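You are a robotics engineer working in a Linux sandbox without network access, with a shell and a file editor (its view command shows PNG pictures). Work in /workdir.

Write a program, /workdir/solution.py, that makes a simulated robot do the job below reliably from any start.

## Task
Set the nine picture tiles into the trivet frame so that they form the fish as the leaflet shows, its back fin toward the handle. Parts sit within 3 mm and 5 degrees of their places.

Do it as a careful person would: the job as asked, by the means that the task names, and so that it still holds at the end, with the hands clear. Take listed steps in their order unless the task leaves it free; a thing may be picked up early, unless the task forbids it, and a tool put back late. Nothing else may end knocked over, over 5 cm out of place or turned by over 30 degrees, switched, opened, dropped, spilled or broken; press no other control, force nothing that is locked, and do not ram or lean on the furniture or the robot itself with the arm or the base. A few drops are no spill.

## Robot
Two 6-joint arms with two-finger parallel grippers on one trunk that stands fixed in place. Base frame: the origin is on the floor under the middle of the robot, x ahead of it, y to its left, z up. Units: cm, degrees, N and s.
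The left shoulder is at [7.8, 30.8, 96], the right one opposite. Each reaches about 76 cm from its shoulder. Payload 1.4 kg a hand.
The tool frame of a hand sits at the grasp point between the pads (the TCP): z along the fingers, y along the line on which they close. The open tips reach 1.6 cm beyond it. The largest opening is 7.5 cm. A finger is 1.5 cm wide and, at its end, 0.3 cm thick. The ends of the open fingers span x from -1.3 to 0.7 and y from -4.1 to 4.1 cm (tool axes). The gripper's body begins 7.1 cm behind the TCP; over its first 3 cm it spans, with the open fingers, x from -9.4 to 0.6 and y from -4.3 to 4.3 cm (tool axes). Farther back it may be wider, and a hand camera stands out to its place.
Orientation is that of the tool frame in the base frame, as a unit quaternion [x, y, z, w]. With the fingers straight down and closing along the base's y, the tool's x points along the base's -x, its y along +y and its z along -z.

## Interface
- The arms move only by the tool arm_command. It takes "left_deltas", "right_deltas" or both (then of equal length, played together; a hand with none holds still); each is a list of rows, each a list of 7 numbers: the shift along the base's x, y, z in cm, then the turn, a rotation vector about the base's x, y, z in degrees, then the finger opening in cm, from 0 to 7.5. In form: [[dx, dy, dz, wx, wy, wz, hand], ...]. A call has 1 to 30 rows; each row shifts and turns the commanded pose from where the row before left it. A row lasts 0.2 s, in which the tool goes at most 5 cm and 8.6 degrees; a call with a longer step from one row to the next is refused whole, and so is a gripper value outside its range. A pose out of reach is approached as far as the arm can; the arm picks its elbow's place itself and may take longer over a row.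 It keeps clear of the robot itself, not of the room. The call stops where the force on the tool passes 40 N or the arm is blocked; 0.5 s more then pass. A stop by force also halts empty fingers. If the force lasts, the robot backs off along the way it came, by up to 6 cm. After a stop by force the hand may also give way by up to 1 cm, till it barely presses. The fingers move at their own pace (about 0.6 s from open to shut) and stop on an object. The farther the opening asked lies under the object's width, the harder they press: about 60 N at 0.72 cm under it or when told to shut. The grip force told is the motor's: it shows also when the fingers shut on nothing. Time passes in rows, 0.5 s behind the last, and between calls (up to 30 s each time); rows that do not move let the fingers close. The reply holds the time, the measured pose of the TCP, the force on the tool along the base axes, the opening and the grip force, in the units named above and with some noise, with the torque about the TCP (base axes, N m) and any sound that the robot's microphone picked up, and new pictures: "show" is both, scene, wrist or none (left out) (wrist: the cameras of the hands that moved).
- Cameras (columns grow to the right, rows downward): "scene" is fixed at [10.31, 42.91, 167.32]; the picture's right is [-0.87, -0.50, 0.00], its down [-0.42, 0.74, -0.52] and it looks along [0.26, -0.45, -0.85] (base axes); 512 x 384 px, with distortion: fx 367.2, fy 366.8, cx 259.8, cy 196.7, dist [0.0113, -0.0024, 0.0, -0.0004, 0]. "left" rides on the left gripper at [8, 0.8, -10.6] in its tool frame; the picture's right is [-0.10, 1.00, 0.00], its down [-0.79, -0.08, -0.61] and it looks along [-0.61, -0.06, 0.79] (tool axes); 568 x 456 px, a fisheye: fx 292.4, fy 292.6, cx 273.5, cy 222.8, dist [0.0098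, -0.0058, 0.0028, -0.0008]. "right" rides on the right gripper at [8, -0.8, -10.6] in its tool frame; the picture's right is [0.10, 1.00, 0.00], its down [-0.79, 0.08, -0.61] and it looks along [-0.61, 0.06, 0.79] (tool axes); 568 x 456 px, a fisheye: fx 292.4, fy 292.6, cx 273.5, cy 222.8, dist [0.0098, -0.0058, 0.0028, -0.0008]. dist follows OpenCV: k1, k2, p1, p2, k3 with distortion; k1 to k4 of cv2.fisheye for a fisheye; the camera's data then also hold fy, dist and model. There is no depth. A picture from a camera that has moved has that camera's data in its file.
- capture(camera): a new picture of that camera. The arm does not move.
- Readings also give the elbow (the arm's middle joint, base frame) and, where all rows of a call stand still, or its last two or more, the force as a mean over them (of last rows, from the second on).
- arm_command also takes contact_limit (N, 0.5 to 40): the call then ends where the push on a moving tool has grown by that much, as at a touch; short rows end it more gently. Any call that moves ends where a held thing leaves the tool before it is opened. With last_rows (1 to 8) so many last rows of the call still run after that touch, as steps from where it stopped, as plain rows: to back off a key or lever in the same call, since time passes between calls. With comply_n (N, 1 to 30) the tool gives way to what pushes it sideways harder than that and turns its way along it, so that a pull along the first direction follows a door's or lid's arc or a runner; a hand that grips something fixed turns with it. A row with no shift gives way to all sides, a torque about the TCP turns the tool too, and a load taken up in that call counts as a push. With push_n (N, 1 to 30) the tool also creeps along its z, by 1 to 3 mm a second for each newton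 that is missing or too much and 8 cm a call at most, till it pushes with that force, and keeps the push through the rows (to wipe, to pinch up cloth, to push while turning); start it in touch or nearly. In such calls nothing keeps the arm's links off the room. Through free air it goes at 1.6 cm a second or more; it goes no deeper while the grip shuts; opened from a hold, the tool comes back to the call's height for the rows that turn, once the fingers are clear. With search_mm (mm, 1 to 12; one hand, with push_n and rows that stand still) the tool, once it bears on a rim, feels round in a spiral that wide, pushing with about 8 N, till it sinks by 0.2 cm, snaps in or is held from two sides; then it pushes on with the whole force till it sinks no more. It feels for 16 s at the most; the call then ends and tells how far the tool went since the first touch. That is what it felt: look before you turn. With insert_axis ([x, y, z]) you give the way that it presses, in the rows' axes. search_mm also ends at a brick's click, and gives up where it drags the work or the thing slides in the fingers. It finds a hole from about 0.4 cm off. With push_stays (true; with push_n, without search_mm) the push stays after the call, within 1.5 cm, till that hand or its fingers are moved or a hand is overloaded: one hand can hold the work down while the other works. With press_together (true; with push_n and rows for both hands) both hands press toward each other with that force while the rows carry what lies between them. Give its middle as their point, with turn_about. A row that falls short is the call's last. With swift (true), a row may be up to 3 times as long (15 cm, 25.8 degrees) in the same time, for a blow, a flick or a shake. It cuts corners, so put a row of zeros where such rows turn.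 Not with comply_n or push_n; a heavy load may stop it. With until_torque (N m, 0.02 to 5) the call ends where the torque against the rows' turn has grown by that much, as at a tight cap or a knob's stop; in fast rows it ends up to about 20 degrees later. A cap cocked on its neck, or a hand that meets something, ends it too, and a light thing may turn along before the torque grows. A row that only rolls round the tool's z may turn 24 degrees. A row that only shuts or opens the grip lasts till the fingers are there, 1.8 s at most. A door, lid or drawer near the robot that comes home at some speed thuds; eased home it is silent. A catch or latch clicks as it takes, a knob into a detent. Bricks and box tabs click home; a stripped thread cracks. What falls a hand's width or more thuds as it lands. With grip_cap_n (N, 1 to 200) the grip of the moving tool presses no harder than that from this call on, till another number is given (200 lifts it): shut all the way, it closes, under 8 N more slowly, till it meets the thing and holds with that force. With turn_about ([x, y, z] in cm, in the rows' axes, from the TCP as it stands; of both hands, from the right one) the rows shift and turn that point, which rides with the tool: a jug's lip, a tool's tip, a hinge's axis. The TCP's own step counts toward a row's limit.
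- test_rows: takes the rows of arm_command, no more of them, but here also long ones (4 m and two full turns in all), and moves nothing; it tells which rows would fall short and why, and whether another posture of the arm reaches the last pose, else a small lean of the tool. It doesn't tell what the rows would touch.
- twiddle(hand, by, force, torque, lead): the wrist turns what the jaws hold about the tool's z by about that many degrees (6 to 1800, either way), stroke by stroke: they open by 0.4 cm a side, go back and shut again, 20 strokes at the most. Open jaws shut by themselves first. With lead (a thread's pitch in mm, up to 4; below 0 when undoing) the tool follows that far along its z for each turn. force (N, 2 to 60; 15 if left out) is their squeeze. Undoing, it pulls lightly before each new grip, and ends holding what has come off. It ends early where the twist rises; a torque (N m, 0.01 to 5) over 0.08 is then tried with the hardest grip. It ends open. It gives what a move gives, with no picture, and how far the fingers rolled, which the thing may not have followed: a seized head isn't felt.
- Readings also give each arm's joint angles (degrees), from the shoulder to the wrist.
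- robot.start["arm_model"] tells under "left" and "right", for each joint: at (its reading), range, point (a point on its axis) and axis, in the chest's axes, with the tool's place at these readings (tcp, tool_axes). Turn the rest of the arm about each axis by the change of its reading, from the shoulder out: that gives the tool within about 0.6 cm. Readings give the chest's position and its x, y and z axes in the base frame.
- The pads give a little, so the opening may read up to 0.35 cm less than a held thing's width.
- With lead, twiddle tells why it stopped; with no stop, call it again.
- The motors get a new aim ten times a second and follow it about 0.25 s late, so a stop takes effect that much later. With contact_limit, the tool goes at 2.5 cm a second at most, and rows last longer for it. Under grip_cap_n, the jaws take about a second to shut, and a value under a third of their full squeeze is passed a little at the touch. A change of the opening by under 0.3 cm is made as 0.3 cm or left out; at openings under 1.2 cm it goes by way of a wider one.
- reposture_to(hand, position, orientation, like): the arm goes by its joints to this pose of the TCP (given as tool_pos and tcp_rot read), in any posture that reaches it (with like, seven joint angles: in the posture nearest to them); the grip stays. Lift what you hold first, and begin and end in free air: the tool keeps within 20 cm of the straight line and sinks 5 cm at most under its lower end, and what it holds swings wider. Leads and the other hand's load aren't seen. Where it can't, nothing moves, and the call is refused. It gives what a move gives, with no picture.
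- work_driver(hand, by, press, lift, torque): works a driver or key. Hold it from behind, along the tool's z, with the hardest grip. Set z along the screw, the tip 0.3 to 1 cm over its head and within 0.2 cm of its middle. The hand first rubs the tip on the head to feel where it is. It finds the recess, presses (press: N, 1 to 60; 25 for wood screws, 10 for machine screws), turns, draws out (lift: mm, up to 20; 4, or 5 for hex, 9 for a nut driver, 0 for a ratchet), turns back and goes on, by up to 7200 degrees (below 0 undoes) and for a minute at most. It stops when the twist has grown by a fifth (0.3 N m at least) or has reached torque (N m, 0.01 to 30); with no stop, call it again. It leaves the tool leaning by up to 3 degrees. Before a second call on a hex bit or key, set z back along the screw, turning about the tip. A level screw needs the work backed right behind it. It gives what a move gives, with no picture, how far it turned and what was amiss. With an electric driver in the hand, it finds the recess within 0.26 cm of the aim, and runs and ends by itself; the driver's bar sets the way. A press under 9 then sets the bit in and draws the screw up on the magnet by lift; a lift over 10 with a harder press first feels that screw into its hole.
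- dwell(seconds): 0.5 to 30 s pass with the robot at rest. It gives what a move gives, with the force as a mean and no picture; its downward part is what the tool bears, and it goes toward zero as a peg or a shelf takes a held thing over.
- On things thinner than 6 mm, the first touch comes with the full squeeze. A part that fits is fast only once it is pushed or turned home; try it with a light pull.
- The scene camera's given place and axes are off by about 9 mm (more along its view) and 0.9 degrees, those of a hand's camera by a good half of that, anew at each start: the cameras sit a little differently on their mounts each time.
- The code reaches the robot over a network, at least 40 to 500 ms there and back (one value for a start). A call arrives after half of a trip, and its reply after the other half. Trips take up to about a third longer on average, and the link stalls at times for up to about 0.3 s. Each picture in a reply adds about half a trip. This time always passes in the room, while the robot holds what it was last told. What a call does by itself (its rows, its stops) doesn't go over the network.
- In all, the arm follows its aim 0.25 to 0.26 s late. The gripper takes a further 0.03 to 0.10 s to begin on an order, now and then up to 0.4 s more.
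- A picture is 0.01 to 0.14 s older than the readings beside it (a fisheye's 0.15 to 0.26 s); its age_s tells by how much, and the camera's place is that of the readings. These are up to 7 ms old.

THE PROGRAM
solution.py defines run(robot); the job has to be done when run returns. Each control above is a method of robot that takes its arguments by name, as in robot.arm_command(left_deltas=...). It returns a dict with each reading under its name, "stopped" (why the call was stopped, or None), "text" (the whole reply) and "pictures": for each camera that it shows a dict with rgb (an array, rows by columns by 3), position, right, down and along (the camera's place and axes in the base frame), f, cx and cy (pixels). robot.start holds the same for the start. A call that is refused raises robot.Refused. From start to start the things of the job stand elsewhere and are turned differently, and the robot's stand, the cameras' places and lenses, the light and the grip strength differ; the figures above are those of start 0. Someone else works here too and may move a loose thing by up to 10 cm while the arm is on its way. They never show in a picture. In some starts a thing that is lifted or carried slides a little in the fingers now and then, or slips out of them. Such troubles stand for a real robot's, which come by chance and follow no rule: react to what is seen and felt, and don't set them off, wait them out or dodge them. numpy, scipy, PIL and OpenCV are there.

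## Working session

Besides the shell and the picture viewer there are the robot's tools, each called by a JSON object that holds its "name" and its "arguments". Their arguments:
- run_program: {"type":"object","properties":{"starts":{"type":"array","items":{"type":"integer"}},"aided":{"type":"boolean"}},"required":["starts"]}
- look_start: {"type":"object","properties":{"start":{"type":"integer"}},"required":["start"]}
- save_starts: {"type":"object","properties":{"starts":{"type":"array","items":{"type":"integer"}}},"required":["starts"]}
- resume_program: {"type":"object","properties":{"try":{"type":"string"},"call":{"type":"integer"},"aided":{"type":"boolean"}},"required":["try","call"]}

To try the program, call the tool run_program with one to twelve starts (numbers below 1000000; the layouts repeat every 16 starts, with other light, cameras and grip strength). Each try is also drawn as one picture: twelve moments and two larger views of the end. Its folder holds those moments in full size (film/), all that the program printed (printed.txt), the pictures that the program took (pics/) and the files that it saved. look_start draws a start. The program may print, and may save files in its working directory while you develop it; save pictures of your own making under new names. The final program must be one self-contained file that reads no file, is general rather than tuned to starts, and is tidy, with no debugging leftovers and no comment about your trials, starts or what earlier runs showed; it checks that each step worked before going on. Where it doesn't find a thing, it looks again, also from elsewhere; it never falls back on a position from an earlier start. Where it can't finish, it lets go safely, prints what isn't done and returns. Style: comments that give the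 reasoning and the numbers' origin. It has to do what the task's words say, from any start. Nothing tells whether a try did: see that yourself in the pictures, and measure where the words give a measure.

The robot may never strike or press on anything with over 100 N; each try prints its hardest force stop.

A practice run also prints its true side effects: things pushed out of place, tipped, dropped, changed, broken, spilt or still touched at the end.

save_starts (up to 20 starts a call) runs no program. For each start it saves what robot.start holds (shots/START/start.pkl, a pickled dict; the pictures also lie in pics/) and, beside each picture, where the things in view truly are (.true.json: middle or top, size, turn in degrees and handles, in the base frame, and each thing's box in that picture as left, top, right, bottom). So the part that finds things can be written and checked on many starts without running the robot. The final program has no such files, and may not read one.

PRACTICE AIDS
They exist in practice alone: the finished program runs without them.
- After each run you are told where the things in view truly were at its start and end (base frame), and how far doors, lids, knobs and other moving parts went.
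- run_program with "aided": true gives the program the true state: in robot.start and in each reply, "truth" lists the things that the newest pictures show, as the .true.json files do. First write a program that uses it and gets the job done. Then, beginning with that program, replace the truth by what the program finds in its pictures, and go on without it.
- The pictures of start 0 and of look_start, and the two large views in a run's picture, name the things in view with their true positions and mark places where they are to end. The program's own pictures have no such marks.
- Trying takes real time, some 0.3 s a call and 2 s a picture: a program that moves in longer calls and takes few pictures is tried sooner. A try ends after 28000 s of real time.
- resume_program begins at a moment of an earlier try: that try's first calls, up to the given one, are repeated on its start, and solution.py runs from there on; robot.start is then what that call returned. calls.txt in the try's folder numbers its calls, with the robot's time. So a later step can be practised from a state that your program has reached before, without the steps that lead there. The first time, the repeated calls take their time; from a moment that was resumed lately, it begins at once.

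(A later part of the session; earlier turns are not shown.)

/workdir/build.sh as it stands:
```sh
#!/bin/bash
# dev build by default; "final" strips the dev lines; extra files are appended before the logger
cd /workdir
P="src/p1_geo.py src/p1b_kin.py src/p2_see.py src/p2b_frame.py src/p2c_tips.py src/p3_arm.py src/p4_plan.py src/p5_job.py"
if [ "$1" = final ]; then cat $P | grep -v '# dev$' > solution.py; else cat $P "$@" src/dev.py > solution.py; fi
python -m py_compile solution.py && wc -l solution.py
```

```bash
cd /workdir && cat src/p4_plan.py src/p3_arm.py && ./build.sh src/x_slide.py
```

```text
# ------------------------------------------------------------------------------- planning
APPROACH = 6.3      # 0.75 cm of room at each side of a tile
SQUEEZE = 4.1       # 0.65 cm under a tile's width: nearly the full grip force
RELEASE = 5.2       # the tile falls freely, and the fingertips hardly reach over the next one
DEPTH = 0.7         # how far the fingertips reach down a tile's sides; it then has 1.1 cm to drop
HOVER = 4.5         # over a lying tile; a carried one then clears the seated ones by 1.8 cm

# Ways to grip a tile: each side; leaning forward, which reaches further; in the middle or
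# nearer to the camera, which does too. Upright and in the middle is best.
WAYS = list(itertools.product(range(0, 360, 90), range(0, 46, 5), (0.0, 1.2)))
FROM_TIP = level(-TIP_NEAR, 0, -TIP_END)    # the TCP as seen from the lowest edge of the fingertips
GRIPS = np.array([level(yaw=side) @ hand_pose(-0.4 - back, 0, -DEPTH, 0, lean) @ FROM_TIP
                  for side, lean, back in WAYS])
# A leaning hand's camera sees the tile edge-on and misjudges its distance. That matters little
# when picking and much over the pocket: rather than lean by 35 degrees there, grip anew.
PICK_COSTS = np.array([(lean / 35) ** 2 + 0.25 * back for _, lean, back in WAYS])
PLACE_COSTS = np.array([(lean / 24) ** 3 + 0.25 * back for _, lean, back in WAYS])
REGRIP_COST = 2.0
# A tile that lies far out and costs this much to grip would need the arm all but straight, where
# its force readings run wild. It is first drawn nearer, with the shut fingertips on its top, 1 cm
# short of its middle. With its camera to the side, a hand reaches 5 cm further than any grip does.
# Leaning by over 40 degrees, the fingers drag the tile only part of the way.
FAR_OUT, HARD_PICK = 55.0, 2.5
PRESS_WAYS = list(itertools.product(range(-90, 91, 15), range(20, 51, 5), (-90, 90)))
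PRESSES = np.array([level(yaw=yaw) @ hand_pose(-1, 0, 0, 0, lean) @ level(0, 0, -TIP_END, roll)
                    for yaw, lean, roll in PRESS_WAYS])
PRESS_COSTS = np.array([(lean / 42) ** 6 for _, lean, _ in PRESS_WAYS])
FAR_SIDE = 28.0     # how far a hand may reach across the middle and stay clear of the parked one
# The robot's own stand, as test_rows tells it to a cm or so: a hand is stopped short of this box.
STAND = (-99, -47, 0), (19, 47, 86)

# The hand's outline in the tool's axes: the fingertips, open and shut, then body, wrist and camera.
FINGERTIPS = np.array([(x, side * y, TIP_END) for x in (TIP_NEAR, TIP_FAR) for side in (-1, 1)
                       for y in (APPROACH / 2, APPROACH / 2 + 0.45)])
SHUT_TIPS = np.array([(x, y, z) for y in (-0.35, 0.35)
                      for x, z in ((TIP_NEAR, TIP_END), (TIP_FAR, TIP_END), (TIP_NEAR, TIP_END - 0.5))])
HAND_BODY = np.array([(x, side * y, z) for side in (-1, 1) for x, y, z in (
    (-9.4, 4.3, -7.1), (-9.4, 4.5, -11), (0.6, 6, -6), (-8, 4, -22),
    (7, 2.5, -8), (10, 2.5, -11), (8, 2.5, -13))])
WHOLE_HAND = np.vstack([FINGERTIPS[[1, 3]], HAND_BODY])     # two outer corners do for the tips


def box_distance(thing, points, low, high):
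    """How far points are from a box in a thing's axes; below 0 inside it."""
    local = apply(inv(thing), points)
    return np.maximum(low - local, local - high).max(-1)


def points_of(tools, outline):
    return outline @ tools[..., :3, :3].swapaxes(-1, -2) + tools[..., None, :3, 3]


class Table:
    """The map of the things on the table, which is taken as level and at its known height."""

    def __init__(self, frame, leaflet):
        self.frame, self.leaflet = frame, leaflet
        self.loose = {}         # name: pose, as last seen
        self.seated = []        # names
        self.spots = None       # where a tile's top may be when it is laid down in between

    def home(self, name):
        return self.frame @ pocket(name)

    def others(self, name):
        return [tile for other, tile in self.loose.items() if other != name]

    def room_to_leaflet(self, tools):
        if self.leaflet is None:
            return np.full(tools.shape[:-2], 99.0)
        x, y, z = np.moveaxis(points_of(inv(self.leaflet) @ tools, WHOLE_HAND), -1, 0)
        slope = np.radians(LEAFLET_SLOPE)
        return np.max([z * np.cos(slope) - x * np.sin(slope), abs(y) - LEAFLET_HALF,
                       z - LEAFLET_TOP, x - LEAFLET_DEPTH], 0).min(-1)

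    def room_to_things(self, points, name):
        """The distance of points from the frame and from all tiles but this one."""
        boxes = [(self.frame, (-FRAME_HALF, -FRAME_HALF, -9), (FRAME_HALF, FRAME_HALF, RIM_TOP)),
                 (self.frame, (0, -HANDLE_HALF, -9), (HANDLE_END, HANDLE_HALF, RIM_TOP))]
        boxes += [(tile, (-HALF, -HALF, -9), (HALF, HALF, 0))
                  for tile in self.others(name) + [self.home(other) for other in self.seated]]
        return np.min([box_distance(thing, points, low, high) for thing, low, high in boxes], 0)

    def cost(self, arm, tools, most_strain=0.85):
        """How awkward poses are for an arm; infinite out of range, at the leaflet or the other arm.

        A plan keeps 0.8 cm off the leaflet and some range to spare. With a higher most_strain,
        it is asked whether what was planned can still be carried out.
        """
        costs, usable = np.full(tools.shape[:-2], np.inf), arm.strain(tools) < most_strain
        tools = tools[usable]
        strain = np.maximum(arm.strain(tools), arm.strain(raised(tools, HOVER)))
        room = np.minimum(self.room_to_leaflet(tools), FAR_SIDE + SIDES[arm.hand] * tools[:, 1, 3])
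        in_stand = -box_distance(np.eye(4), points_of(tools, WHOLE_HAND), *STAND).min(-1)
        awkward = 2 * strain ** 2 + np.maximum(3 - room, 0) + 2 * np.maximum(in_stand, 0)
        costs[usable] = np.where((strain < most_strain) & (room > 1.65 - most_strain), awkward, np.inf)
        return costs

    def off_centre(self, tile):
        """How far a tile's middle is from the frame's, along the frame's sides."""
        return abs(apply(inv(self.frame), tile[:3, 3])[:2]).max()

    def grips_on(self, tile):
        """A tile that has fallen into a wrong pocket is taken higher up, to clear the rim."""
        sunk = self.off_centre(tile) < RIM_INSIDE and tile[2, 3] < TABLE + SEATED_TOP + 0.3
        return raised(GRIPS, 0.25 * sunk)

    def pick_costs(self, arms, name, tile):
        """For each arm, the cost of each grip on a tile that lies there."""
        tools = tile @ self.grips_on(tile)
        fingers = self.room_to_things(points_of(tools, FINGERTIPS), name).min(-1)
        body = self.room_to_things(points_of(tools, HAND_BODY), name).min(-1)
        # Fingers with under 0.6 cm of room may graze a neighbour, which is better avoided.
        crowding = np.where((fingers > 0.1) & (body > 0.5), 2 * np.maximum(0.6 - fingers, 0), np.inf)
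        return np.array([self.cost(arm, tools) + crowding + PICK_COSTS for arm in arms])

    def find_spots(self, views):
        """Notes the places with 4 cm of table all round.

        Table is what is white in most pictures, or lies under the frame or a tile.
        """
        points = apply(level(*self.frame[:3, 3]) @ level(2), grid(20, 38, 1))
        votes = sum(shown * np.where(colours.min(-1) > 0.72, 1.0, -0.7)
                    for colours, shown in (view.from_above(np.eye(4), points) for view in views))
        table = (votes > 0) | (self.room_to_things(points, None) < 2)
        if self.leaflet is not None:
            behind = (0, -LEAFLET_HALF, -9), (99, LEAFLET_HALF, 9)
            table &= box_distance(self.leaflet, points, *behind) > 1
        room = cv2.distanceTransform(np.pad(table, 1).astype(np.uint8), cv2.DIST_L2, 5)[1:-1, 1:-1]
        self.spots = points[::2, ::2][room[::2, ::2] > 4] + (0, 0, THICK)

    def free_spots(self, name):
        """Poses in which a tile could be laid down with room for the fingers all round."""
        spots = self.spots[self.room_to_things(self.spots - (0, 0, 1), name) > APPROACH / 2 + 1.4]
        return np.reshape([level(*spot, yaw) for spot in spots for yaw in range(0, 360, 15)], (-1, 4, 4))

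    def nearest_spot(self, arm, name, held):
        """Where an arm can best lay down the tile that it holds."""
        spots = self.free_spots(name)
        tools = spots @ inv(held)
        costs = self.cost(arm, tools) + 0.1 * norm(tools - arm.tool(), axis=(1, 2))
        if not np.isfinite(costs).any():
            raise Trouble(f'there is no room to lay the {name} tile down')
        return spots[costs.argmin()]

    def viewpoints(self, arms, point):
        """Two arms' poses, from different sides, whose pictures show the table round (x, y)."""
        yaws, leans = np.array(list(itertools.product(range(0, 360, 20), range(0, 46, 15)))).T
        # The free part of the picture has its middle on a line just in front of the fingertips.
        tools = np.array([hand_pose(*point, TABLE + THICK, yaw, lean) @ level(-2.5, 0, -17)
                          for yaw, lean in zip(yaws, leans)])
        costs = np.array([self.cost(arm, tools) + (leans / 30) ** 2 + 0.2 * arm.strain(tools)
                          + 0.01 * norm(tools[:, :3, 3] - arm_base(arm.hand), axis=1) for arm in arms])
        for _ in range(2):
            arm, best = np.unravel_index(costs.argmin(), costs.shape)
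            if np.isfinite(costs[arm, best]):
                yield arms[arm], tools[best]
            costs[:, np.cos(np.radians(yaws - yaws[best])) > 0.6] = np.inf

    def route(self, arm, start, end):
        """A path that stays in range and off the leaflet: straight, or drawn in toward the shoulder."""
        def drawn_in(tool, radius):
            away = (tool[:3, 3] - arm_base(arm.hand)) * (1, 1, 0)
            return level(*away * min(radius / norm(away) - 1, 0)) @ tool

        least_room = min(2.5, self.room_to_leaflet(np.array([start, end])).min() - 0.1)
        most_strain = max(0.9, arm.strain(np.array([start, end])).max() + 0.01)
        for radii in ((), (44, None), (None, 44), (44, 44), (36, 36)):
            stops = [drawn_in(tool, radius) for tool, radius in zip((start, end), radii) if radius]
            path = np.concatenate([arm.line(a, b) for a, b in zip([start] + stops, stops + [end])])
            if arm.strain(path).max() < most_strain and self.room_to_leaflet(path).min() > least_room:
                return path
        raise Trouble(f'no clear way for the {arm.hand} hand')

    def plan_slide(self, arms, name):
        """How to draw a tile nearer: (arm, its pose on the tile, shift); None if it is to stay."""
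        tile, least, plan = self.loose[name], np.inf, None
        if (min(norm(tile[:2, 3] - arm_base(hand)[:2]) for hand in SIDES) < FAR_OUT
                or self.pick_costs(arms, name, tile).min() < HARD_PICK):
            return None
        tools = level(*tile[:3, 3]) @ PRESSES
        underside = apply(raised(tile, -THICK), grid(HALF + 0.5, HALF + 0.5, 1).reshape(-1, 3))
        for yaw, distance in itertools.product(range(-80, 81, 20), (4, 7, 10)):
            shift = apply(level(yaw=yaw), (-distance, 0, 0))
            swept = underside + np.linspace(0.2, 1, 5)[:, None, None] * shift
            pick = self.pick_costs(arms, name, level(*shift) @ tile).min()
            if pick > HARD_PICK or self.room_to_things(swept, name).min() < 0.3:
                continue
            along = np.array([level(*share * shift) @ tools for share in (0, 0.5, 1)])
            body = points_of(along, HAND_BODY)
            # The hand sinks by a tile's thickness if the fingertips run off it.
            room = np.minimum(self.room_to_things(body, name), body[..., 2] - TABLE).min((0, 2)) - THICK
            costs = (np.array([self.cost(arm, along, 0.75).max(0) for arm in arms]) + PRESS_COSTS
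                     + np.where(room > 0.2, np.maximum(1 - room, 0), np.inf) + 0.1 * distance + pick)
            if costs.min() < least:
                arm, way = np.unravel_index(costs.argmin(), costs.shape)
                least, plan = costs.min(), (arms[arm], tools[way], shift)
        return plan

    def plan(self, arms, name, failed):
        """The next transfer for a tile: (arm, index of the grip, spot), with spot None for its pocket.

        A tile that no single grip takes to its pocket is laid down in between, where it can be
        taken again by another side or by the other hand. failed counts the grips that went wrong.
        """
        places = np.array([self.cost(arm, self.home(name) @ GRIPS) + PLACE_COSTS for arm in arms])
        picks = self.pick_costs(arms, name, self.loose[name])
        picks += [[0.5 * failed.count((arm.hand, way[0])) ** 2 for way in WAYS] for arm in arms]
        costs, spot = picks + places, None
        if costs.min() > REGRIP_COST:
            spots = self.free_spots(name)
            there = np.stack([self.cost(arm, spots[:, None] @ GRIPS) for arm in arms], 1)
            distances = norm((spots - self.loose[name])[:, :3, 3], axis=1)
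            first = picks + there + REGRIP_COST + 0.01 * distances[:, None, None]
            # The room for the second grip takes long to work out, so the likeliest spots come first.
            least = first.min((1, 2)) + (there + PICK_COSTS + places).min((1, 2))
            for k in least.argsort()[:300]:
                if least[k] >= costs.min():
                    break
                total = first[k] + (self.pick_costs(arms, name, spots[k]) + places).min()
                if total.min() < costs.min():
                    costs, spot = total, spots[k]
        arm, way = np.unravel_index(costs.argmin(), costs.shape)
        if not np.isfinite(costs.min()):
            raise Trouble(f'no hand can take the {name} tile to its place')
        self.dbg = costs.min()  # dev
        return arms[arm], way, spot


# ------------------------------------------------------------------------------- the arms
class Trouble(Exception):
    """A step did not work as planned; another look may help."""


class GiveUp(Exception):
    """Nothing is left to try."""


def hand_pose(x, y, z, yaw, lean):
    """A hand with its fingers down, tipped forward by lean; at yaw 0 its camera trails along -x."""
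    return level(x, y, z, yaw) @ turned((0, 180 - lean, 0))


class Arm:
    """One arm. All poses are true ones: the readings with the joint offsets added."""

    ROW_SHIFT, ROW_TURN = 3.5, 8.0      # a little under what a row may do
    SLOW_SHIFT = 0.6    # 3 cm a second, wherever something may be touched
    MOST_LAG = 1.6      # in free air the tool rests within a cm of its aim; each cm more is about 6 N
    SAG = 1.0           # how much lower it may hang besides, with a load and at full stretch

    def __init__(self, hand, robot, readings):
        self.hand, self.robot, self.readings = hand, robot, readings
        self.offsets = np.zeros(6)
        self.opening = WIDE_OPEN
        self.aim = self.read()[:3, 3]       # the sum of all orders, which the tool trails
        picture = readings['pictures'][hand]
        axes = Rotation.from_matrix(np.column_stack([picture[k] for k in ('right', 'down', 'along')]))
        self.mount = inv(self.read()) @ pose(axes.as_matrix(), picture['position'])

    def read(self):
        return pose(Rotation.from_quat(self.readings[self.hand + '_tcp_rot']).as_matrix(),
                    self.readings[self.hand + '_tool_pos'])

    def tool(self):
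        return shifted_joints(self.hand, self.read(), self.offsets)

    def gap(self):
        return self.readings[self.hand + '_opening']

    def holds(self):
        """Whether the fingers stand on a tile's width. The pads give by up to 0.35 cm."""
        return self.opening == SQUEEZE and abs(self.gap() + 0.1 - 2 * HALF) < 0.4

    def strain(self, tools):
        """For poses: 0 well inside the arm's range, 1 at the end of what it can use, more beyond.

        It starts 15 degrees from a joint's limit or 4 cm from full stretch, and is 1 at 2 degrees
        or 0.4 cm, which leaves room for the last corrections.
        """
        joints, spare = joints_of(self.hand, tools)
        joints = joints - self.offsets
        degrees_left = np.minimum(joints - JOINT_LOW, JOINT_HIGH - joints).min(-1)
        return np.maximum(np.maximum((15 - degrees_left) / 13, (4 - spare) / 3.6), 0)

    def line(self, start, end, row_shift=ROW_SHIFT):
        """Poses a row apart from start to end, turning the way round that the wrist can."""
        first, last = joints_of(self.hand, np.array([start, end]))[0]
        by_joints = (last - first)[[0, 5]].sum()
        turn = by_joints + (yaw_of(end @ inv(start)) - by_joints + 180) % 360 - 180
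        tip = to_vector(level(yaw=-turn) @ end @ inv(start))[3:]
        shift = (end - start)[:3, 3]
        count = int(max(norm(shift) / row_shift, (abs(turn) + norm(tip)) / self.ROW_TURN)) + 1
        return np.array([moved(start, t * shift, level(yaw=t * turn) @ turned(t * tip))
                         for t in np.arange(1, count + 1) / count])

    def rows(self, path):
        """The rows that lead from where the hand is along these poses."""
        read = [self.read()] + [shifted_joints(self.hand, tool, -self.offsets) for tool in path]
        return [[*map(float, (b - a)[:3, 3]), *map(float, to_vector(b @ inv(a))[3:]), self.opening]
                for a, b in zip(read, read[1:])]

    def send(self, rows):
        """Plays rows; returns why the call was stopped, if it was."""
        for first in range(0, len(rows), 30):
            part = rows[first:first + 30]
            try:
                self.readings.update(self.robot.arm_command(**{self.hand + '_deltas': part}))
            except self.robot.Refused as refusal:
                return str(refusal)
            self.aim = self.aim + np.sum(part, 0)[:3]
            short = 'as far as' in self.readings['text']    # only the text tells of a shortfall
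            if stopped := 'out of reach' if short else self.readings['stopped']:
                self.aim = self.read()[:3, 3]
                return stopped
        return None

    def lag(self):
        return self.aim - self.read()[:3, 3]

    def relax(self):
        """Takes the aim back to where the tool is, so that it no longer presses on anything."""
        count = int(norm(self.lag()) / self.ROW_SHIFT) + 1
        self.send([[*map(float, -self.lag() / count), 0.0, 0.0, 0.0, self.opening]] * count)

    def follow(self, path):
        stopped = self.send(self.rows(path))
        if not stopped and norm(self.lag() - np.clip(self.lag(), 0, (0, 0, self.SAG))) > self.MOST_LAG:
            stopped = 'something is in its way'
            self.relax()
        if stopped:
            raise Trouble(f'the {self.hand} hand was stopped: {stopped}')

    def move(self, target):
        self.follow(self.line(self.tool(), target))

    def ease(self, target):
        self.follow(self.line(self.tool(), target, self.SLOW_SHIFT))

    def settle(self, target, across, height, turn=1.0, tries=10):
        """Creeps to a pose until it is within these tolerances; returns whether it is.

        The joints' friction swallows a few millimetres of each order and then gives all at once,
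        so each step takes only a part of what is missing.
        """
        for _ in range(tries):
            tool = self.tool()
            shift, twist = (target - tool)[:3, 3], to_vector(target @ inv(tool))[3:]
            if norm(shift[:2]) < across and abs(shift[2]) < height and norm(twist) < turn:
                return True
            share = max(0.7, 1 - 0.3 / norm(shift))
            self.ease(moved(tool, share * shift, turned(share * twist)))
        return False

    def set_fingers(self, opening):
        self.opening = opening
        self.send([[0.0] * 6 + [opening]] * 2)

    def picture(self):
        """A picture at rest: the arm still swings when a move returns, and pictures are 0.2 s old."""
        for _ in range(4):
            before = self.read()
            self.readings.update(self.robot.dwell(seconds=0.5))
            if norm((self.read() - before)[:3, 3]) < 0.15:
                break
        self.readings.update(self.robot.capture(camera=self.hand))
        return self.readings['pictures'][self.hand]

    def look(self):
        return View(self.picture(), self.tool(), self.mount, self.gap())


1766 solution.py
```

{"name": "run_program", "arguments": {"starts": [0,2,3,9,13], "aided": true}}

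```text
start 0: the program ran to its end; ended at 218 s after 135 calls; force stops 0; side effects: none; picture: runs/050_start0/film.png
truly, at the start (base frame, cm): teal picture tile middle [56.1, -22.5, 75.7], turned -172.0 degrees; yellow picture tile middle [54.9, 6.4, 75.7], turned -72.0 degrees; blue picture tile middle [68.8, 10.1, 75.7], turned -88.0 degrees; pink picture tile middle [41.9, -28.4, 75.7], turned 59.0 degrees; orange picture tile middle [53.8, 17.8, 75.7], turned 157.0 degrees; green picture tile middle [54.8, -41.8, 75.7], turned -77.0 degrees; purple picture tile middle [32.4, -20.7, 75.7], turned 77.0 degrees; red picture tile middle [51.0, 30.2, 75.7], turned -61.0 degrees; grey picture tile middle [45.3, -37.8, 75.7], turned 55.0 degrees; mould yoke middle [41.5, 47.0, 77.3], turned 0.0 degrees; mould yoke middle [48.0, 47.0, 77.3], turned 0.0 degrees; clamp bar middle [34.0, 65.0, 75.8], turned -90.0 degrees; plaster mould half middle [57.1, 47.0, 80.2], turned 90.0 degrees
truly, at the end (base frame, cm): teal picture tile middle [56.1, -22.5, 75.7], turned -172.0 degrees; yellow picture tile middle [54.9, 6.4, 75.7], turned -72.0 degrees; blue picture tile middle [51.3, -13.2, 76.7], turned -90.0 degrees; pink picture tile middle [41.9, -28.4, 75.7], turned 59.0 degrees; orange picture tile middle [53.8, 17.8, 75.7], turned 157.0 degrees; green picture tile middle [54.8, -41.8, 75.7], turned -77.0 degrees; purple picture tile middle [32.4, -20.7, 75.7], turned 77.0 degrees; red picture tile middle [51.0, 30.2, 75.7], turned -61.0 degrees; grey picture tile middle [45.3, -37.8, 75.7], turned 55.0 degrees; mould yoke middle [41.5, 47.0, 77.3], turned 0.0 degrees; mould yoke middle [48.0, 47.0, 77.3], turned 0.0 degrees; plaster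 mould half middle [57.1, 47.0, 80.2], turned 90.0 degrees
truly, parts that move: spares box back clip turns from 0 (shut) to 120 (open) degrees: 0 at the start, 0 to 0 on the way, 0 at the end
blue now (array([72.4,  9.6]), np.float64(68.0), np.int64(0))
slide [72.4  9.6] 40 [-3.8  1.4  0. ]
seated ['blue']

start 2: the program ran to its end; ended at 220 s after 134 calls; force stops 0; side effects: none; picture: runs/050_start2/film.png
truly, at the start (base frame, cm): teal picture tile middle [36.4, -32.8, 75.7], turned -48.0 degrees; yellow picture tile middle [65.5, 15.7, 75.7], turned -31.0 degrees; blue picture tile middle [51.2, 10.5, 75.7], turned -151.0 degrees; pink picture tile middle [44.9, -23.4, 75.7], turned 65.0 degrees; orange picture tile middle [40.5, 15.9, 75.7], turned 45.0 degrees; green picture tile middle [56.6, -23.0, 75.7], turned 79.0 degrees; purple picture tile middle [32.1, -7.3, 75.7], turned 159.0 degrees; red picture tile middle [56.2, 31.1, 75.7], turned 50.0 degrees; grey picture tile middle [53.6, -37.9, 75.7], turned -87.0 degrees; mould yoke middle [41.5, 47.0, 77.3], turned 0.0 degrees; mould yoke middle [48.0, 47.0, 77.3], turned 0.0 degrees; clamp bar middle [34.0, 65.0, 75.8], turned -90.0 degrees; plaster mould half middle [57.1, 47.0, 80.2], turned 90.0 degrees
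truly, at the end (base frame, cm): teal picture tile middle [36.4, -32.8, 75.7], turned -48.0 degrees; yellow picture tile middle [51.2, -8.0, 76.7], turned -90.0 degrees; blue picture tile middle [51.2, 10.5, 75.7], turned -151.0 degrees; pink picture tile middle [44.9, -23.4, 75.7], turned 65.0 degrees; orange picture tile middle [40.5, 15.9, 75.7], turned 45.0 degrees; green picture tile middle [56.6, -23.0, 75.7], turned 79.0 degrees; purple picture tile middle [32.1, -7.3, 75.7], turned 159.0 degrees; red picture tile middle [56.2, 31.1, 75.7], turned 50.0 degrees; grey picture tile middle [53.6, -37.9, 75.7], turned -87.0 degrees; mould yoke middle [41.5, 47.0, 77.3], turned 0.0 degrees; clamp bar middle [34.0, 65.0, 75.8], turned -90.0 degrees; mould yoke middle [48.0, 47.0, 77.3], turned 0.0 degrees; plaster mould half middle [57.1, 47.0, 80.2], turned 90.0 degrees
truly, parts that move: spares box back clip turns from 0 (shut) to 120 (open) degrees: 0 at the start, 0 to 0 on the way, 0 at the end
yellow now (array([74.5, 16. ]), np.float64(68.4), np.int64(0))
slide [74.5 16. ] 45 [-9.4  3.4  0. ]
seated ['yellow']

start 3: the program ran to its end; ended at 253 s after 147 calls; force stops 0; side effects: none; picture: runs/050_start3/film.png
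truly, at the start (base frame, cm): teal picture tile middle [49.1, -27.2, 75.7], turned -137.0 degrees; yellow picture tile middle [66.0, 21.4, 75.7], turned 89.0 degrees; blue picture tile middle [41.2, 12.3, 75.7], turned -163.0 degrees; pink picture tile middle [48.7, -37.7, 75.7], turned 93.0 degrees; orange picture tile middle [44.0, 34.7, 75.7], turned -46.0 degrees; green picture tile middle [57.7, -31.4, 75.7], turned -16.0 degrees; purple picture tile middle [35.2, -22.1, 75.7], turned 138.0 degrees; red picture tile middle [35.7, 27.0, 75.7], turned -98.0 degrees; grey picture tile middle [31.5, -8.3, 75.7], turned 87.0 degrees; trivet frame middle [47.8, -3.0, 75.8], turned -90.0 degrees; leaflet middle [73.5, -12.6, 88.3], turned -92.0 degrees
truly, at the end (base frame, cm): teal picture tile middle [49.1, -27.2, 75.7], turned -137.0 degrees; yellow picture tile middle [51.2, -3.1, 76.7], turned -90.0 degrees; blue picture tile middle [41.2, 12.3, 75.7], turned -163.0 degrees; pink picture tile middle [48.7, -37.7, 75.7], turned 93.0 degrees; orange picture tile middle [44.0, 34.7, 75.7], turned -46.0 degrees; green picture tile middle [57.7, -31.4, 75.7], turned -16.0 degrees; purple picture tile middle [35.2, -22.1, 75.7], turned 138.0 degrees; red picture tile middle [35.7, 27.0, 75.7], turned -98.0 degrees; grey picture tile middle [31.5, -8.3, 75.7], turned 87.0 degrees; mould yoke middle [41.5, 52.0, 77.3], turned 0.0 degrees; mould yoke middle [48.0, 52.0, 77.3], turned 0.0 degrees; plaster mould half middle [57.1, 52.0, 80.2], turned 90.0 degrees
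truly, parts that move: spares box back clip turns from 0 (shut) to 120 (open) degrees: 0 at the start, 0 to 0 on the way, 0 at the end; spares box front clip turns from 0 (shut) to 120 (open) degrees: 0 at the start, 0 to 0 on the way, 0 at the end
yellow now (array([75. , 22.7]), np.float64(67.7), np.int64(0))
slide [75.  22.7] 40 [-9.4  3.4  0. ]
Setting the yellow tile: the left hand was stopped: something is in its way.
slide [74.1 24.4] 40 [-10.   0.   0.]
slide [72.7 24.5] 35 [-7.  0.  0.]
seated ['yellow']

start 9: the program ran to its end; ended at 196 s after 120 calls; force stops 0; side effects: none; picture: runs/050_start9/film.png
truly, at the start (base frame, cm): teal picture tile middle [41.4, -10.0, 75.7], turned -137.0 degrees; yellow picture tile middle [58.2, 22.3, 75.7], turned -7.0 degrees; blue picture tile middle [42.0, 23.0, 75.7], turned -111.0 degrees; pink picture tile middle [53.7, -12.5, 75.7], turned 115.0 degrees; orange picture tile middle [58.7, 32.3, 75.7], turned -42.0 degrees; green picture tile middle [62.6, -21.8, 75.7], turned 166.0 degrees; purple picture tile middle [39.2, -18.4, 75.7], turned 17.0 degrees; red picture tile middle [33.5, 27.1, 75.7], turned -10.0 degrees; grey picture tile middle [52.6, -26.1, 75.7], turned 54.0 degrees; mould yoke middle [41.5, 62.0, 77.3], turned 0.0 degrees; mould yoke middle [48.0, 62.0, 77.3], turned 0.0 degrees; trivet frame middle [47.8, 7.0, 75.8], turned -90.0 degrees; plaster mould half middle [57.1, 62.0, 80.2], turned 90.0 degrees; clamp bar middle [34.0, 80.0, 75.8], turned -90.0 degrees
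truly, at the end (base frame, cm): teal picture tile middle [41.4, -10.0, 75.7], turned -137.0 degrees; yellow picture tile middle [58.2, 22.3, 75.7], turned -7.0 degrees; blue picture tile middle [42.0, 23.0, 75.7], turned -111.0 degrees; pink picture tile middle [53.7, -12.5, 75.7], turned 115.0 degrees; orange picture tile middle [58.7, 32.3, 75.7], turned -42.0 degrees; green picture tile middle [46.1, 1.8, 76.7], turned -90.0 degrees; purple picture tile middle [39.2, -18.4, 75.7], turned 17.0 degrees; red picture tile middle [33.5, 27.1, 75.7], turned -10.0 degrees; grey picture tile middle [52.6, -26.1, 75.7], turned 54.0 degrees; mould yoke middle [41.5, 62.0, 77.3], turned 0.0 degrees; mould yoke middle [48.0, 62.0, 77.3], turned 0.0 degrees; clamp bar middle [34.0, 80.0, 75.8], turned -90.0 degrees; plaster mould half middle [57.1, 62.0, 80.2], turned 90.0 degrees
truly, parts that move: spares box back clip turns from 0 (shut) to 120 (open) degrees: 0 at the start, 0 to 0 on the way, 0 at the end
green now (array([ 75.7, -22.9]), np.float64(68.3), np.int64(0))
slide [ 75.7 -22.9] 45 [-10.   0.   0.]
slide [ 74.1 -23.1] 40 [-10.   0.   0.]
seated ['green']

start 13: the program ran to its end; ended at 184 s after 114 calls; force stops 0; side effects: none; picture: runs/050_start13/film.png
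truly, at the start (base frame, cm): teal picture tile middle [49.3, -17.0, 75.7], turned 103.0 degrees; yellow picture tile middle [65.1, 16.2, 75.7], turned 98.0 degrees; blue picture tile middle [49.1, 12.6, 75.7], turned -131.0 degrees; pink picture tile middle [36.7, -14.8, 75.7], turned -80.0 degrees; orange picture tile middle [40.2, 14.2, 75.7], turned -109.0 degrees; green picture tile middle [59.4, -17.3, 75.7], turned -63.0 degrees; purple picture tile middle [55.2, -26.6, 75.7], turned 48.0 degrees; red picture tile middle [40.1, 26.2, 75.7], turned -127.0 degrees; grey picture tile middle [47.4, -36.2, 75.7], turned -81.0 degrees; mould yoke middle [46.5, 52.0, 77.3], turned 0.0 degrees; mould yoke middle [53.0, 52.0, 77.3], turned 0.0 degrees; clamp bar middle [39.0, 70.0, 75.8], turned -90.0 degrees; trivet frame middle [52.8, -3.0, 75.8], turned -90.0 degrees; plaster mould half middle [62.1, 52.0, 80.2], turned 90.0 degrees
truly, at the end (base frame, cm): teal picture tile middle [49.3, -17.0, 75.7], turned 103.0 degrees; yellow picture tile middle [56.2, -3.0, 76.7], turned -90.0 degrees; blue picture tile middle [49.1, 12.6, 75.7], turned -131.0 degrees; pink picture tile middle [36.7, -14.8, 75.7], turned -80.0 degrees; orange picture tile middle [40.2, 14.2, 75.7], turned -109.0 degrees; green picture tile middle [59.4, -17.3, 75.7], turned -63.0 degrees; purple picture tile middle [55.2, -26.6, 75.7], turned 48.0 degrees; red picture tile middle [40.1, 26.2, 75.7], turned -127.0 degrees; grey picture tile middle [47.4, -36.2, 75.7], turned -81.0 degrees
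truly, parts that move: spares box back clip turns from 0 (shut) to 120 (open) degrees: 0 at the start, 0 to 0 on the way, 0 at the end
yellow now (array([71.7, 18.1]), np.float64(65.1), np.int64(2))
seated ['yellow']
```

```bash
cd /workdir && export OMP_NUM_THREADS=1 OPENBLAS_NUM_THREADS=1; cat t53.py; cat t56.py; ls runs/050_start3; cat runs/050_start3/printed.txt; sed -n 1,5p runs/050_start3/calls.txt; grep -n "" runs/050_start3/calls.txt | sed -n 55,125p | cut -c1-200
```

```text
from rl import *
import sys
R=Run(sys.argv[1]); name=sys.argv[2]; a=int(sys.argv[3]); b=int(sys.argv[4]) if len(sys.argv)>4 else 9999
for e in R.L:
    if e['kind']=='call' and a<=e['n']<=b:
        r=e['reply']
        if e['call']=='arm_command':
            k=list(e['args'])[0]; h=k.split('_')[0]; rows=np.array(e['args'][k])
            T=shifted_joints(h,toolread(r,h),R.offsets[h])
            print(e['n'],h,len(rows),rows[:,:3].sum(0),'tip',apply(T,(0,0,TIP_END)),'tilt %.0f'%(180-tilt_of(T)),'F',r[h+'_ft_force'],'op',r[h+'_opening'],r['stopped'] or '')
        elif e['call']=='capture':
            t=R.truth(e['n'],name); print(e['n'],'pic',t and (t['centre'],t['yaw'],t['tilt']))
from rl import *
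import sys
for d in sys.argv[2:]:
  R=Run(d); on=False; k=0; print(d)
  for e in R.L:
    if e['kind']=='slide': on=True; name=e['name']; pics=0; k+=1; rows=[]
    if on and e['kind']=='call':
        r=e['reply']
        if e['call']=='arm_command':
            key=list(e['args'])[0]; h=key.split('_')[0]; rw=np.array(e['args'][key])
            T=shifted_joints(h,toolread(r,h),R.offsets[h]); rows.append((e['n'],rw,T,r[h+'_ft_force']))
        elif e['call']=='capture':
            pics+=1; t=R.truth(e['n'],name)
            if pics==1: rows=[]; t0=t; seen=R.note(e['n'],'tile')['tile']
            else:
                on=False
                if k>int(sys.argv[1]): continue
                print(' tile',t0['centre'][:2],'->',t and t['centre'][:2],'seen',seen[:3,3])
                i=max(range(len(rows)-2),key=lambda i:norm(rows[i][1][:,:2].sum(0))*(abs(rows[i][1][:,2].sum())<0.2))
                for n,rw,T,F in rows[max(i-2,0):i+1]: print('   ',n,rw[:,:3].sum(0),'low tip rel',apply(T,SHUT_TIPS)[apply(T,SHUT_TIPS)[:,2].argmin()]-seen[:3,3],'lean %.0f'%(180-tilt_of(T)),'y_z %.2f'%T[2,1],'F',F)
calls.txt
film
film.png
log.pkl
pics
printed.txt
solution.py
yellow now (array([75. , 22.7]), np.float64(67.7), np.int64(0))
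slide [75.  22.7] 40 [-9.4  3.4  0. ]
Setting the yellow tile: the left hand was stopped: something is in its way.
slide [74.1 24.4] 40 [-10.   0.   0.]
slide [72.7 24.5] 35 [-7.  0.  0.]
seated ['yellow']
1 3.0 s arm_command
2 5.6 s arm_command
3 7.5 s arm_command
4 8.6 s dwell
5 8.6 s capture
55:55 88.3 s capture
56:56 91.1 s arm_command
57:57 114.1 s arm_command
58:58 115.2 s dwell
59:59 115.2 s capture
60:60 117.3 s arm_command
61:61 118.9 s arm_command
62:62 120.4 s arm_command
63:63 121.6 s arm_command
64:64 122.5 s arm_command
65:65 123.3 s arm_command
66:66 127.5 s arm_command
67:67 128.5 s dwell
68:68 128.6 s capture
69:69 140.1 s arm_command
70:70 141.2 s dwell
71:71 142.3 s dwell
72:72 142.3 s capture
73:73 144.2 s arm_command
74:74 145.8 s arm_command
75:75 147.2 s arm_command
76:76 148.3 s arm_command
77:77 149.3 s arm_command
78:78 153.5 s arm_command
79:79 154.5 s dwell
80:80 154.6 s capture
81:81 166.5 s arm_command
82:82 167.5 s dwell
83:83 167.6 s capture
84:84 169.1 s arm_command
85:85 170.6 s arm_command
86:86 171.4 s arm_command
87:87 172.8 s arm_command
88:88 174.0 s arm_command
89:89 174.9 s arm_command
90:90 179.2 s arm_command
91:91 180.3 s dwell
92:92 181.3 s dwell
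93:93 181.4 s capture
94:94 191.6 s arm_command
95:95 192.6 s dwell
96:96 193.7 s dwell
97:97 193.7 s capture
98:98 195.2 s arm_command
99:99 196.2 s arm_command
100:100 196.9 s arm_command
101:101 198.0 s dwell
102:102 198.0 s capture
103:103 200.0 s arm_command
104:104 200.7 s arm_command
105:105 201.8 s dwell
106:106 201.8 s capture
107:107 204.1 s arm_command
108:108 205.1 s arm_command
109:109 205.9 s arm_command
110:110 208.8 s arm_command
111:111 211.4 s arm_command
112:112 212.2 s arm_command
113:113 213.3 s arm_command
114:114 214.3 s arm_command
115:115 218.5 s arm_command
116:116 222.8 s arm_command
117:117 223.9 s dwell
118:118 223.9 s capture
119:119 225.4 s arm_command
120:120 226.5 s dwell
121:121 226.5 s capture
122:122 227.8 s arm_command
123:123 228.6 s arm_command
124:124 229.7 s dwell
125:125 229.7 s capture
```

```bash
cd /workdir && export OMP_NUM_THREADS=1 OPENBLAS_NUM_THREADS=1; python t53.py runs/050_start3 yellow 56 102 2>&1 | cut -c1-220; python t56.py 9 runs/050_start0 runs/050_start2 runs/050_start3 runs/050_start9 2>&1 | cut -c1-220
```

```text
56 right 11 [-17.39 -33.07  -0.24] tip [ 20.75 -46.24  95.5 ] tilt 1 F [-0.9, 1.8, -1.1] op 7.52 
57 left 22 [ 53.26 -27.03 -12.84] tip [73.86 22.74 81.14] tilt 40 F [-10.1, 1.6, -0.4] op 6.28 
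59 pic ([76.6, 21.0, 75.7], 89.0, 0)
60 left 2 [0. 0. 0.] tip [73.95 22.83 81.4 ] tilt 40 F [1.6, -0.4, 0.1] op 0.0 
61 left 5 [ 0.82  0.95 -2.64] tip [74.82 23.63 78.71] tilt 40 F [-3.5, -0.2, -0.1] op 0.0 
62 left 4 [-0.01  0.25 -2.03] tip [74.95 23.85 77.06] tilt 40 F [-4.4, 0.4, 1.4] op 0.0 
63 left 3 [-9.21  3.91 -0.04] tip [65.2  27.49 75.77] tilt 39 F [5.4, -1.1, -2.7] op 0.0 
64 left 2 [-0.03  0.    6.8 ] tip [66.53 27.41 84.37] tilt 41 F [4.9, -0.6, -0.4] op 0.0 
65 left 1 [ 0.97 -0.11  1.35] tip [66.2  27.46 84.54] tilt 39 F [-3.6, -0.5, -0.2] op 0.0 
66 left 18 [-5.94  0.25  6.06] tip [59.68 27.6  90.64] tilt 29 F [2.8, -0.3, 0.0] op 0.0 
68 pic ([75.5, 21.9, 75.7], 91.0, 0)
69 left 21 [12.69 -3.31 -9.08] tip [73.01 24.69 81.68] tilt 40 F [-9.3, 1.3, -0.4] op 6.32 
72 pic ([75.5, 21.9, 75.7], 91.0, 0)
73 left 2 [0. 0. 0.] tip [73.23 24.72 81.73] tilt 40 F [-0.1, -0.4, 0.0] op 0.0 
74 left 5 [ 0.28 -0.08 -2.99] tip [73.34 24.56 78.54] tilt 40 F [-2.2, 0.8, 0.4] op 0.0 
75 left 4 [ 0.16  0.09 -1.9 ] tip [73.8  24.69 77.11] tilt 41 F [-1.2, 0.1, 1.4] op 0.0 
76 left 3 [-9.98  0.41 -0.05] tip [64.08 24.71 76.71] tilt 41 F [4.7, -0.8, -1.6] op 0.0 
77 left 2 [-0.03  0.01  5.95] tip [64.27 24.66 82.78] tilt 41 F [3.9, -0.2, -1.4] op 0.0 
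78 left 18 [-5.89  0.23  7.81] tip [57.05 24.73 90.32] tilt 29 F [-3.0, -0.4, -1.0] op 0.0 
80 pic ([74.4, 22.1, 75.7], 97.0, 0)
81 left 20 [14.29 -0.37 -8.83] tip [71.97 24.85 81.82] tilt 36 F [4.3, -0.8, 0.6] op 6.28 
83 pic ([74.4, 22.1, 75.7], 97.0, 0)
84 left 2 [0. 0. 0.] tip [71.89 24.84 81.53] tilt 35 F [-0.9, -0.6, 0.6] op 0.0 
85 left 5 [ 0.58 -0.09 -2.86] tip [72.29 24.85 78.76] tilt 35 F [-2.2, 0.4, -0.2] op 0.0 
86 left 1 [ 0.15 -0.07 -0.27] tip [72.72 24.82 78.63] tilt 35 F [-3.4, 0.6, 0.1] op 0.0 
87 left 4 [-0.18 -0.04 -2.06] tip [72.77 24.69 77.02] tilt 36 F [-4.0, 1.2, -0.4] op 0.0 
88 left 3 [-6.98  0.28 -0.03] tip [65.58 24.76 75.98] tilt 35 F [4.8, -0.8, -1.5] op 0.0 
89 left 2 [-0.03  0.01  6.36] tip [65.67 24.77 82.4 ] tilt 35 F [3.2, 0.3, -1.5] op 0.0 
90 left 18 [-6.04  0.26  8.24] tip [58.94 24.81 90.88] tilt 29 F [8.5, -1.4, 1.7] op 0.0 
93 pic ([73.1, 22.2, 75.7], 102.0, 0)
94 left 5 [11.22 -1.3  -9.77] tip [70.77 24.7  81.07] tilt 45 F [-9.1, 1.6, 0.1] op 6.28 
97 pic ([73.1, 22.2, 75.7], 102.0, 0)
98 left 4 [ 0.19 -0.39 -2.34] tip [71.03 24.3  79.17] tilt 45 F [-3.5, 0.8, 0.7] op 6.28 
99 left 2 [-0.13 -0.04 -0.62] tip [71.03 24.18 78.77] tilt 45 F [-4.3, 2.1, 0.3] op 6.28 
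100 left 1 [-0.12  0.04 -0.35] tip [70.99 24.23 78.34] tilt 45 F [-5.8, 1.5, 1.6] op 6.28 
102 pic ([73.1, 22.2, 75.7], 102.0, 0)
runs/050_start0
 tile [73.3, 9.7] -> [70.2, 10.8] seen [73.4  10.58 77.25]
    64 [-0.06  0.11 -0.22] low tip rel [-0.88  1.21  1.1 ] lean 40 y_z 0.64 F [7.6, -2.9, -0.3]
    65 [ 0.08 -0.01 -1.63] low tip rel [-0.83  0.22 -0.01] lean 41 y_z 0.66 F [3.8, -1.7, 0.0]
    66 [-3.72  1.49  0.01] low tip rel [-4.44  1.33  0.02] lean 42 y_z 0.67 F [5.7, -2.4, 0.1]
runs/050_start2
 tile [73.7, 13.9] -> [70.9, 14.8] seen [74.95 16.41 77.22]
    61 [ 0.1   0.07 -0.23] low tip rel [-1.13  0.59  1.22] lean 45 y_z -0.70 F [-4.6, 0.3, 0.5]
    62 [-0.03 -0.02 -1.77] low tip rel [-1.07 -0.47  0.09] lean 46 y_z -0.72 F [6.1, -0.6, -0.3]
    63 [-9.27  3.99  0.09] low tip rel [-10.82   3.17  -1.29] lean 45 y_z -0.70 F [5.1, -0.5, -2.2]
runs/050_start3
 tile [76.6, 21.0] -> [75.5, 21.9] seen [75.73 23.61 76.98]
    61 [ 0.82  0.95 -2.64] low tip rel [-1.24 -0.15  1.5 ] lean 40 y_z 0.65 F [-3.5, -0.2, -0.1]
    62 [-0.01  0.25 -2.03] low tip rel [-0.87  0.94 -0.15] lean 40 y_z 0.64 F [-4.4, 0.4, 1.4]
    63 [-9.21  3.91 -0.04] low tip rel [-10.63   4.57  -1.44] lean 39 y_z 0.62 F [5.4, -1.1, -2.7]
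 tile [75.5, 21.9] -> [74.4, 22.1] seen [74.48 24.42 76.94]
    74 [ 0.28 -0.08 -2.99] low tip rel [-1.23  0.83  1.37] lean 40 y_z 0.64 F [-2.2, 0.8, 0.4]
    75 [ 0.16  0.09 -1.9 ] low tip rel [-1.    0.09 -0.06] lean 41 y_z 0.65 F [-1.2, 0.1, 1.4]
    76 [-9.98  0.41 -0.05] low tip rel [-10.72   0.12  -0.46] lean 41 y_z 0.65 F [4.7, -0.8, -1.6]
 tile [74.4, 22.1] -> [73.1, 22.2] seen [73.48 24.52 76.87]
    86 [ 0.15 -0.07 -0.27] low tip rel [-0.87  1.    1.55] lean 35 y_z 0.58 F [-3.4, 0.6, 0.1]
    87 [-0.18 -0.04 -2.06] low tip rel [-1.06 -0.   -0.06] lean 36 y_z 0.58 F [-4.0, 1.2, -0.4]
    88 [-6.98  0.28 -0.03] low tip rel [-8.02  0.94 -1.09] lean 35 y_z 0.57 F [4.8, -0.8, -1.5]
runs/050_start9
 tile [75.5, -24.0] -> [73.7, -24.1] seen [ 76.01 -23.14  77.1 ]
    62 [ 0.07 -0.12 -0.22] low tip rel [-1.27 -0.05  1.36] lean 45 y_z 0.71 F [-1.1, 0.1, 0.8]
    63 [-0.02  0.12 -1.9 ] low tip rel [-0.98  0.07 -0.06] lean 46 y_z 0.72 F [-2.6, -0.4, 1.3]
    64 [-10.03  -0.07   0.13] low tip rel [-11.2    0.67  -1.39] lean 45 y_z 0.70 F [3.4, 1.2, -2.5]
 tile [73.7, -24.1] -> [64.2, -24.2] seen [ 74.25 -23.29  77.06]
    74 [-0.04 -0.06 -0.35] low tip rel [-1.26  0.16  1.45] lean 40 y_z 0.64 F [1.3, 0.0, 0.4]
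    75 [-0.05 -0.07 -1.97] low tip rel [-1.02  0.16 -0.04] lean 41 y_z 0.65 F [-2.4, -0.7, 1.3]
    76 [-10.02  -0.07   0.13] low tip rel [-10.58   0.15  -0.12] lean 41 y_z 0.66 F [5.2, 1.4, -0.8]
```

```bash
cd /workdir && ./build.sh final && cp solution.py v/final_051.py && cp -r src v/src_051 && awk 'length>105' solution.py | wc -l; grep -n -i "# dev\|note(\|\.dbg\|truth\|open(" solution.py; sed -n 1,60p solution.py
```

```text
1675 solution.py
0
"""Set the nine picture tiles into the trivet frame so that they form the fish.

The arms' readings are a centimetre and some degrees off, the pockets forgive two
millimetres. So the readings only bring a hand near. From there on everything is measured
in that hand's own camera: the fingertips, the tile (by its printed drawing) and the frame
(by its outline and ribs). The gap between seated tiles is too narrow for a finger, so a
tile is gripped by its upper edge, lined up just over its pocket and let go.

Units are cm, degrees and N. A pose is a 4x4 matrix in the base frame.
"""
import contextlib
import copy
import itertools

import cv2
import numpy as np
from scipy import fft
from scipy.interpolate import CubicSpline
from scipy.ndimage import gaussian_filter1d
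from scipy.optimize import least_squares
from scipy.spatial.distance import cdist
from scipy.spatial.transform import Rotation

# ---------------------------------------------------------------------------- the things
TABLE = 75.0                  # height of the table top
HALF, THICK = 2.375, 1.5      # a tile is 4.75 wide and 1.5 thick; its pose is that of its top face
# The frame's pose: the middle of its grid at table height, x toward the handle.
# Its measures were taken from close pictures.
FRAME_HALF, RIM_INSIDE, RIM_TOP = 9.05, 7.85, 1.7
HANDLE_END, HANDLE_HALF = 12.6, 2.1
PITCH, FLOOR = 5.22, 1.0      # distance between pockets, height of their floors
RIB_HALF, RIB_EAVES, RIB_TOP = 0.16, 1.31, 1.51     # a rib is a brown wall with a pale roof
SEATED_TOP = FLOOR + THICK

# The tiles in the leaflet's order: row by row from the handle, left to right. A tile's x
# points up in its picture, so a seated tile has the frame's axes. Colours are shares of the
# table's white, which takes exposure and colour cast out of them.
COLOURS = {
    'teal': (0.38, 0.80, 0.82), 'yellow': (1.00, 0.90, 0.36), 'blue': (0.42, 0.64, 0.90),
    'pink': (1.05, 0.88, 0.95), 'orange': (1.04, 0.71, 0.36), 'green': (0.61, 0.82, 0.50),
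    'purple': (0.70, 0.57, 0.89), 'red': (0.93, 0.40, 0.37), 'grey': (0.73, 0.76, 0.81)}
TILES = list(COLOURS)
DARK_INK, WHITE_INK = 0.26, 1.08

# The fish is one square drawing, cut into the nine tiles. It was traced from close pictures,
# on a canvas of this size; points are (right, down). Fins are white with a dark border.
CANVAS = 14.4
FINS = [[(7.21, 0.99), (8.96, 2.02), (8.66, 4.82), (6.85, 3.87), (5.28, 3.48)],
        [(6.09, 10.75), (7.33, 10.23), (8.35, 9.64), (8.65, 12.99)],
        [(11.16, 6.51), (13.71, 2.94), (12.86, 7.22), (13.75, 11.46), (11.16, 7.93)]]
FIN_BORDER = 0.155
DARK_LINES = [  # width, points: back, belly, root of the tail, gill, mouth
    (0.28, [(0.72, 7.11), (1.37, 5.87), (2.34, 4.77), (3.59, 3.95), (5.14, 3.61), (6.5, 3.96),
            (8.4, 4.72), (9.62, 5.55), (11.01, 6.62)]),
    (0.28, [(0.71, 7.27), (1.37, 8.56), (2.35, 9.64), (3.56, 10.4), (4.97, 10.79), (6.91, 10.4),
            (8.57, 9.56), (9.62, 8.85), (11.02, 7.77)]),
    (0.25, [(11.09, 6.8), (11.09, 7.63)]),
    (0.15, [(3.65, 4.43), (4.19, 5.64), (4.41, 7.29), (4.17, 8.77), (3.66, 9.99)]),
    (0.13, [(0.88, 7.63), (2.15, 8.08)])]
WHITE_LINES = [  # width, points: five scales, two weeds
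```

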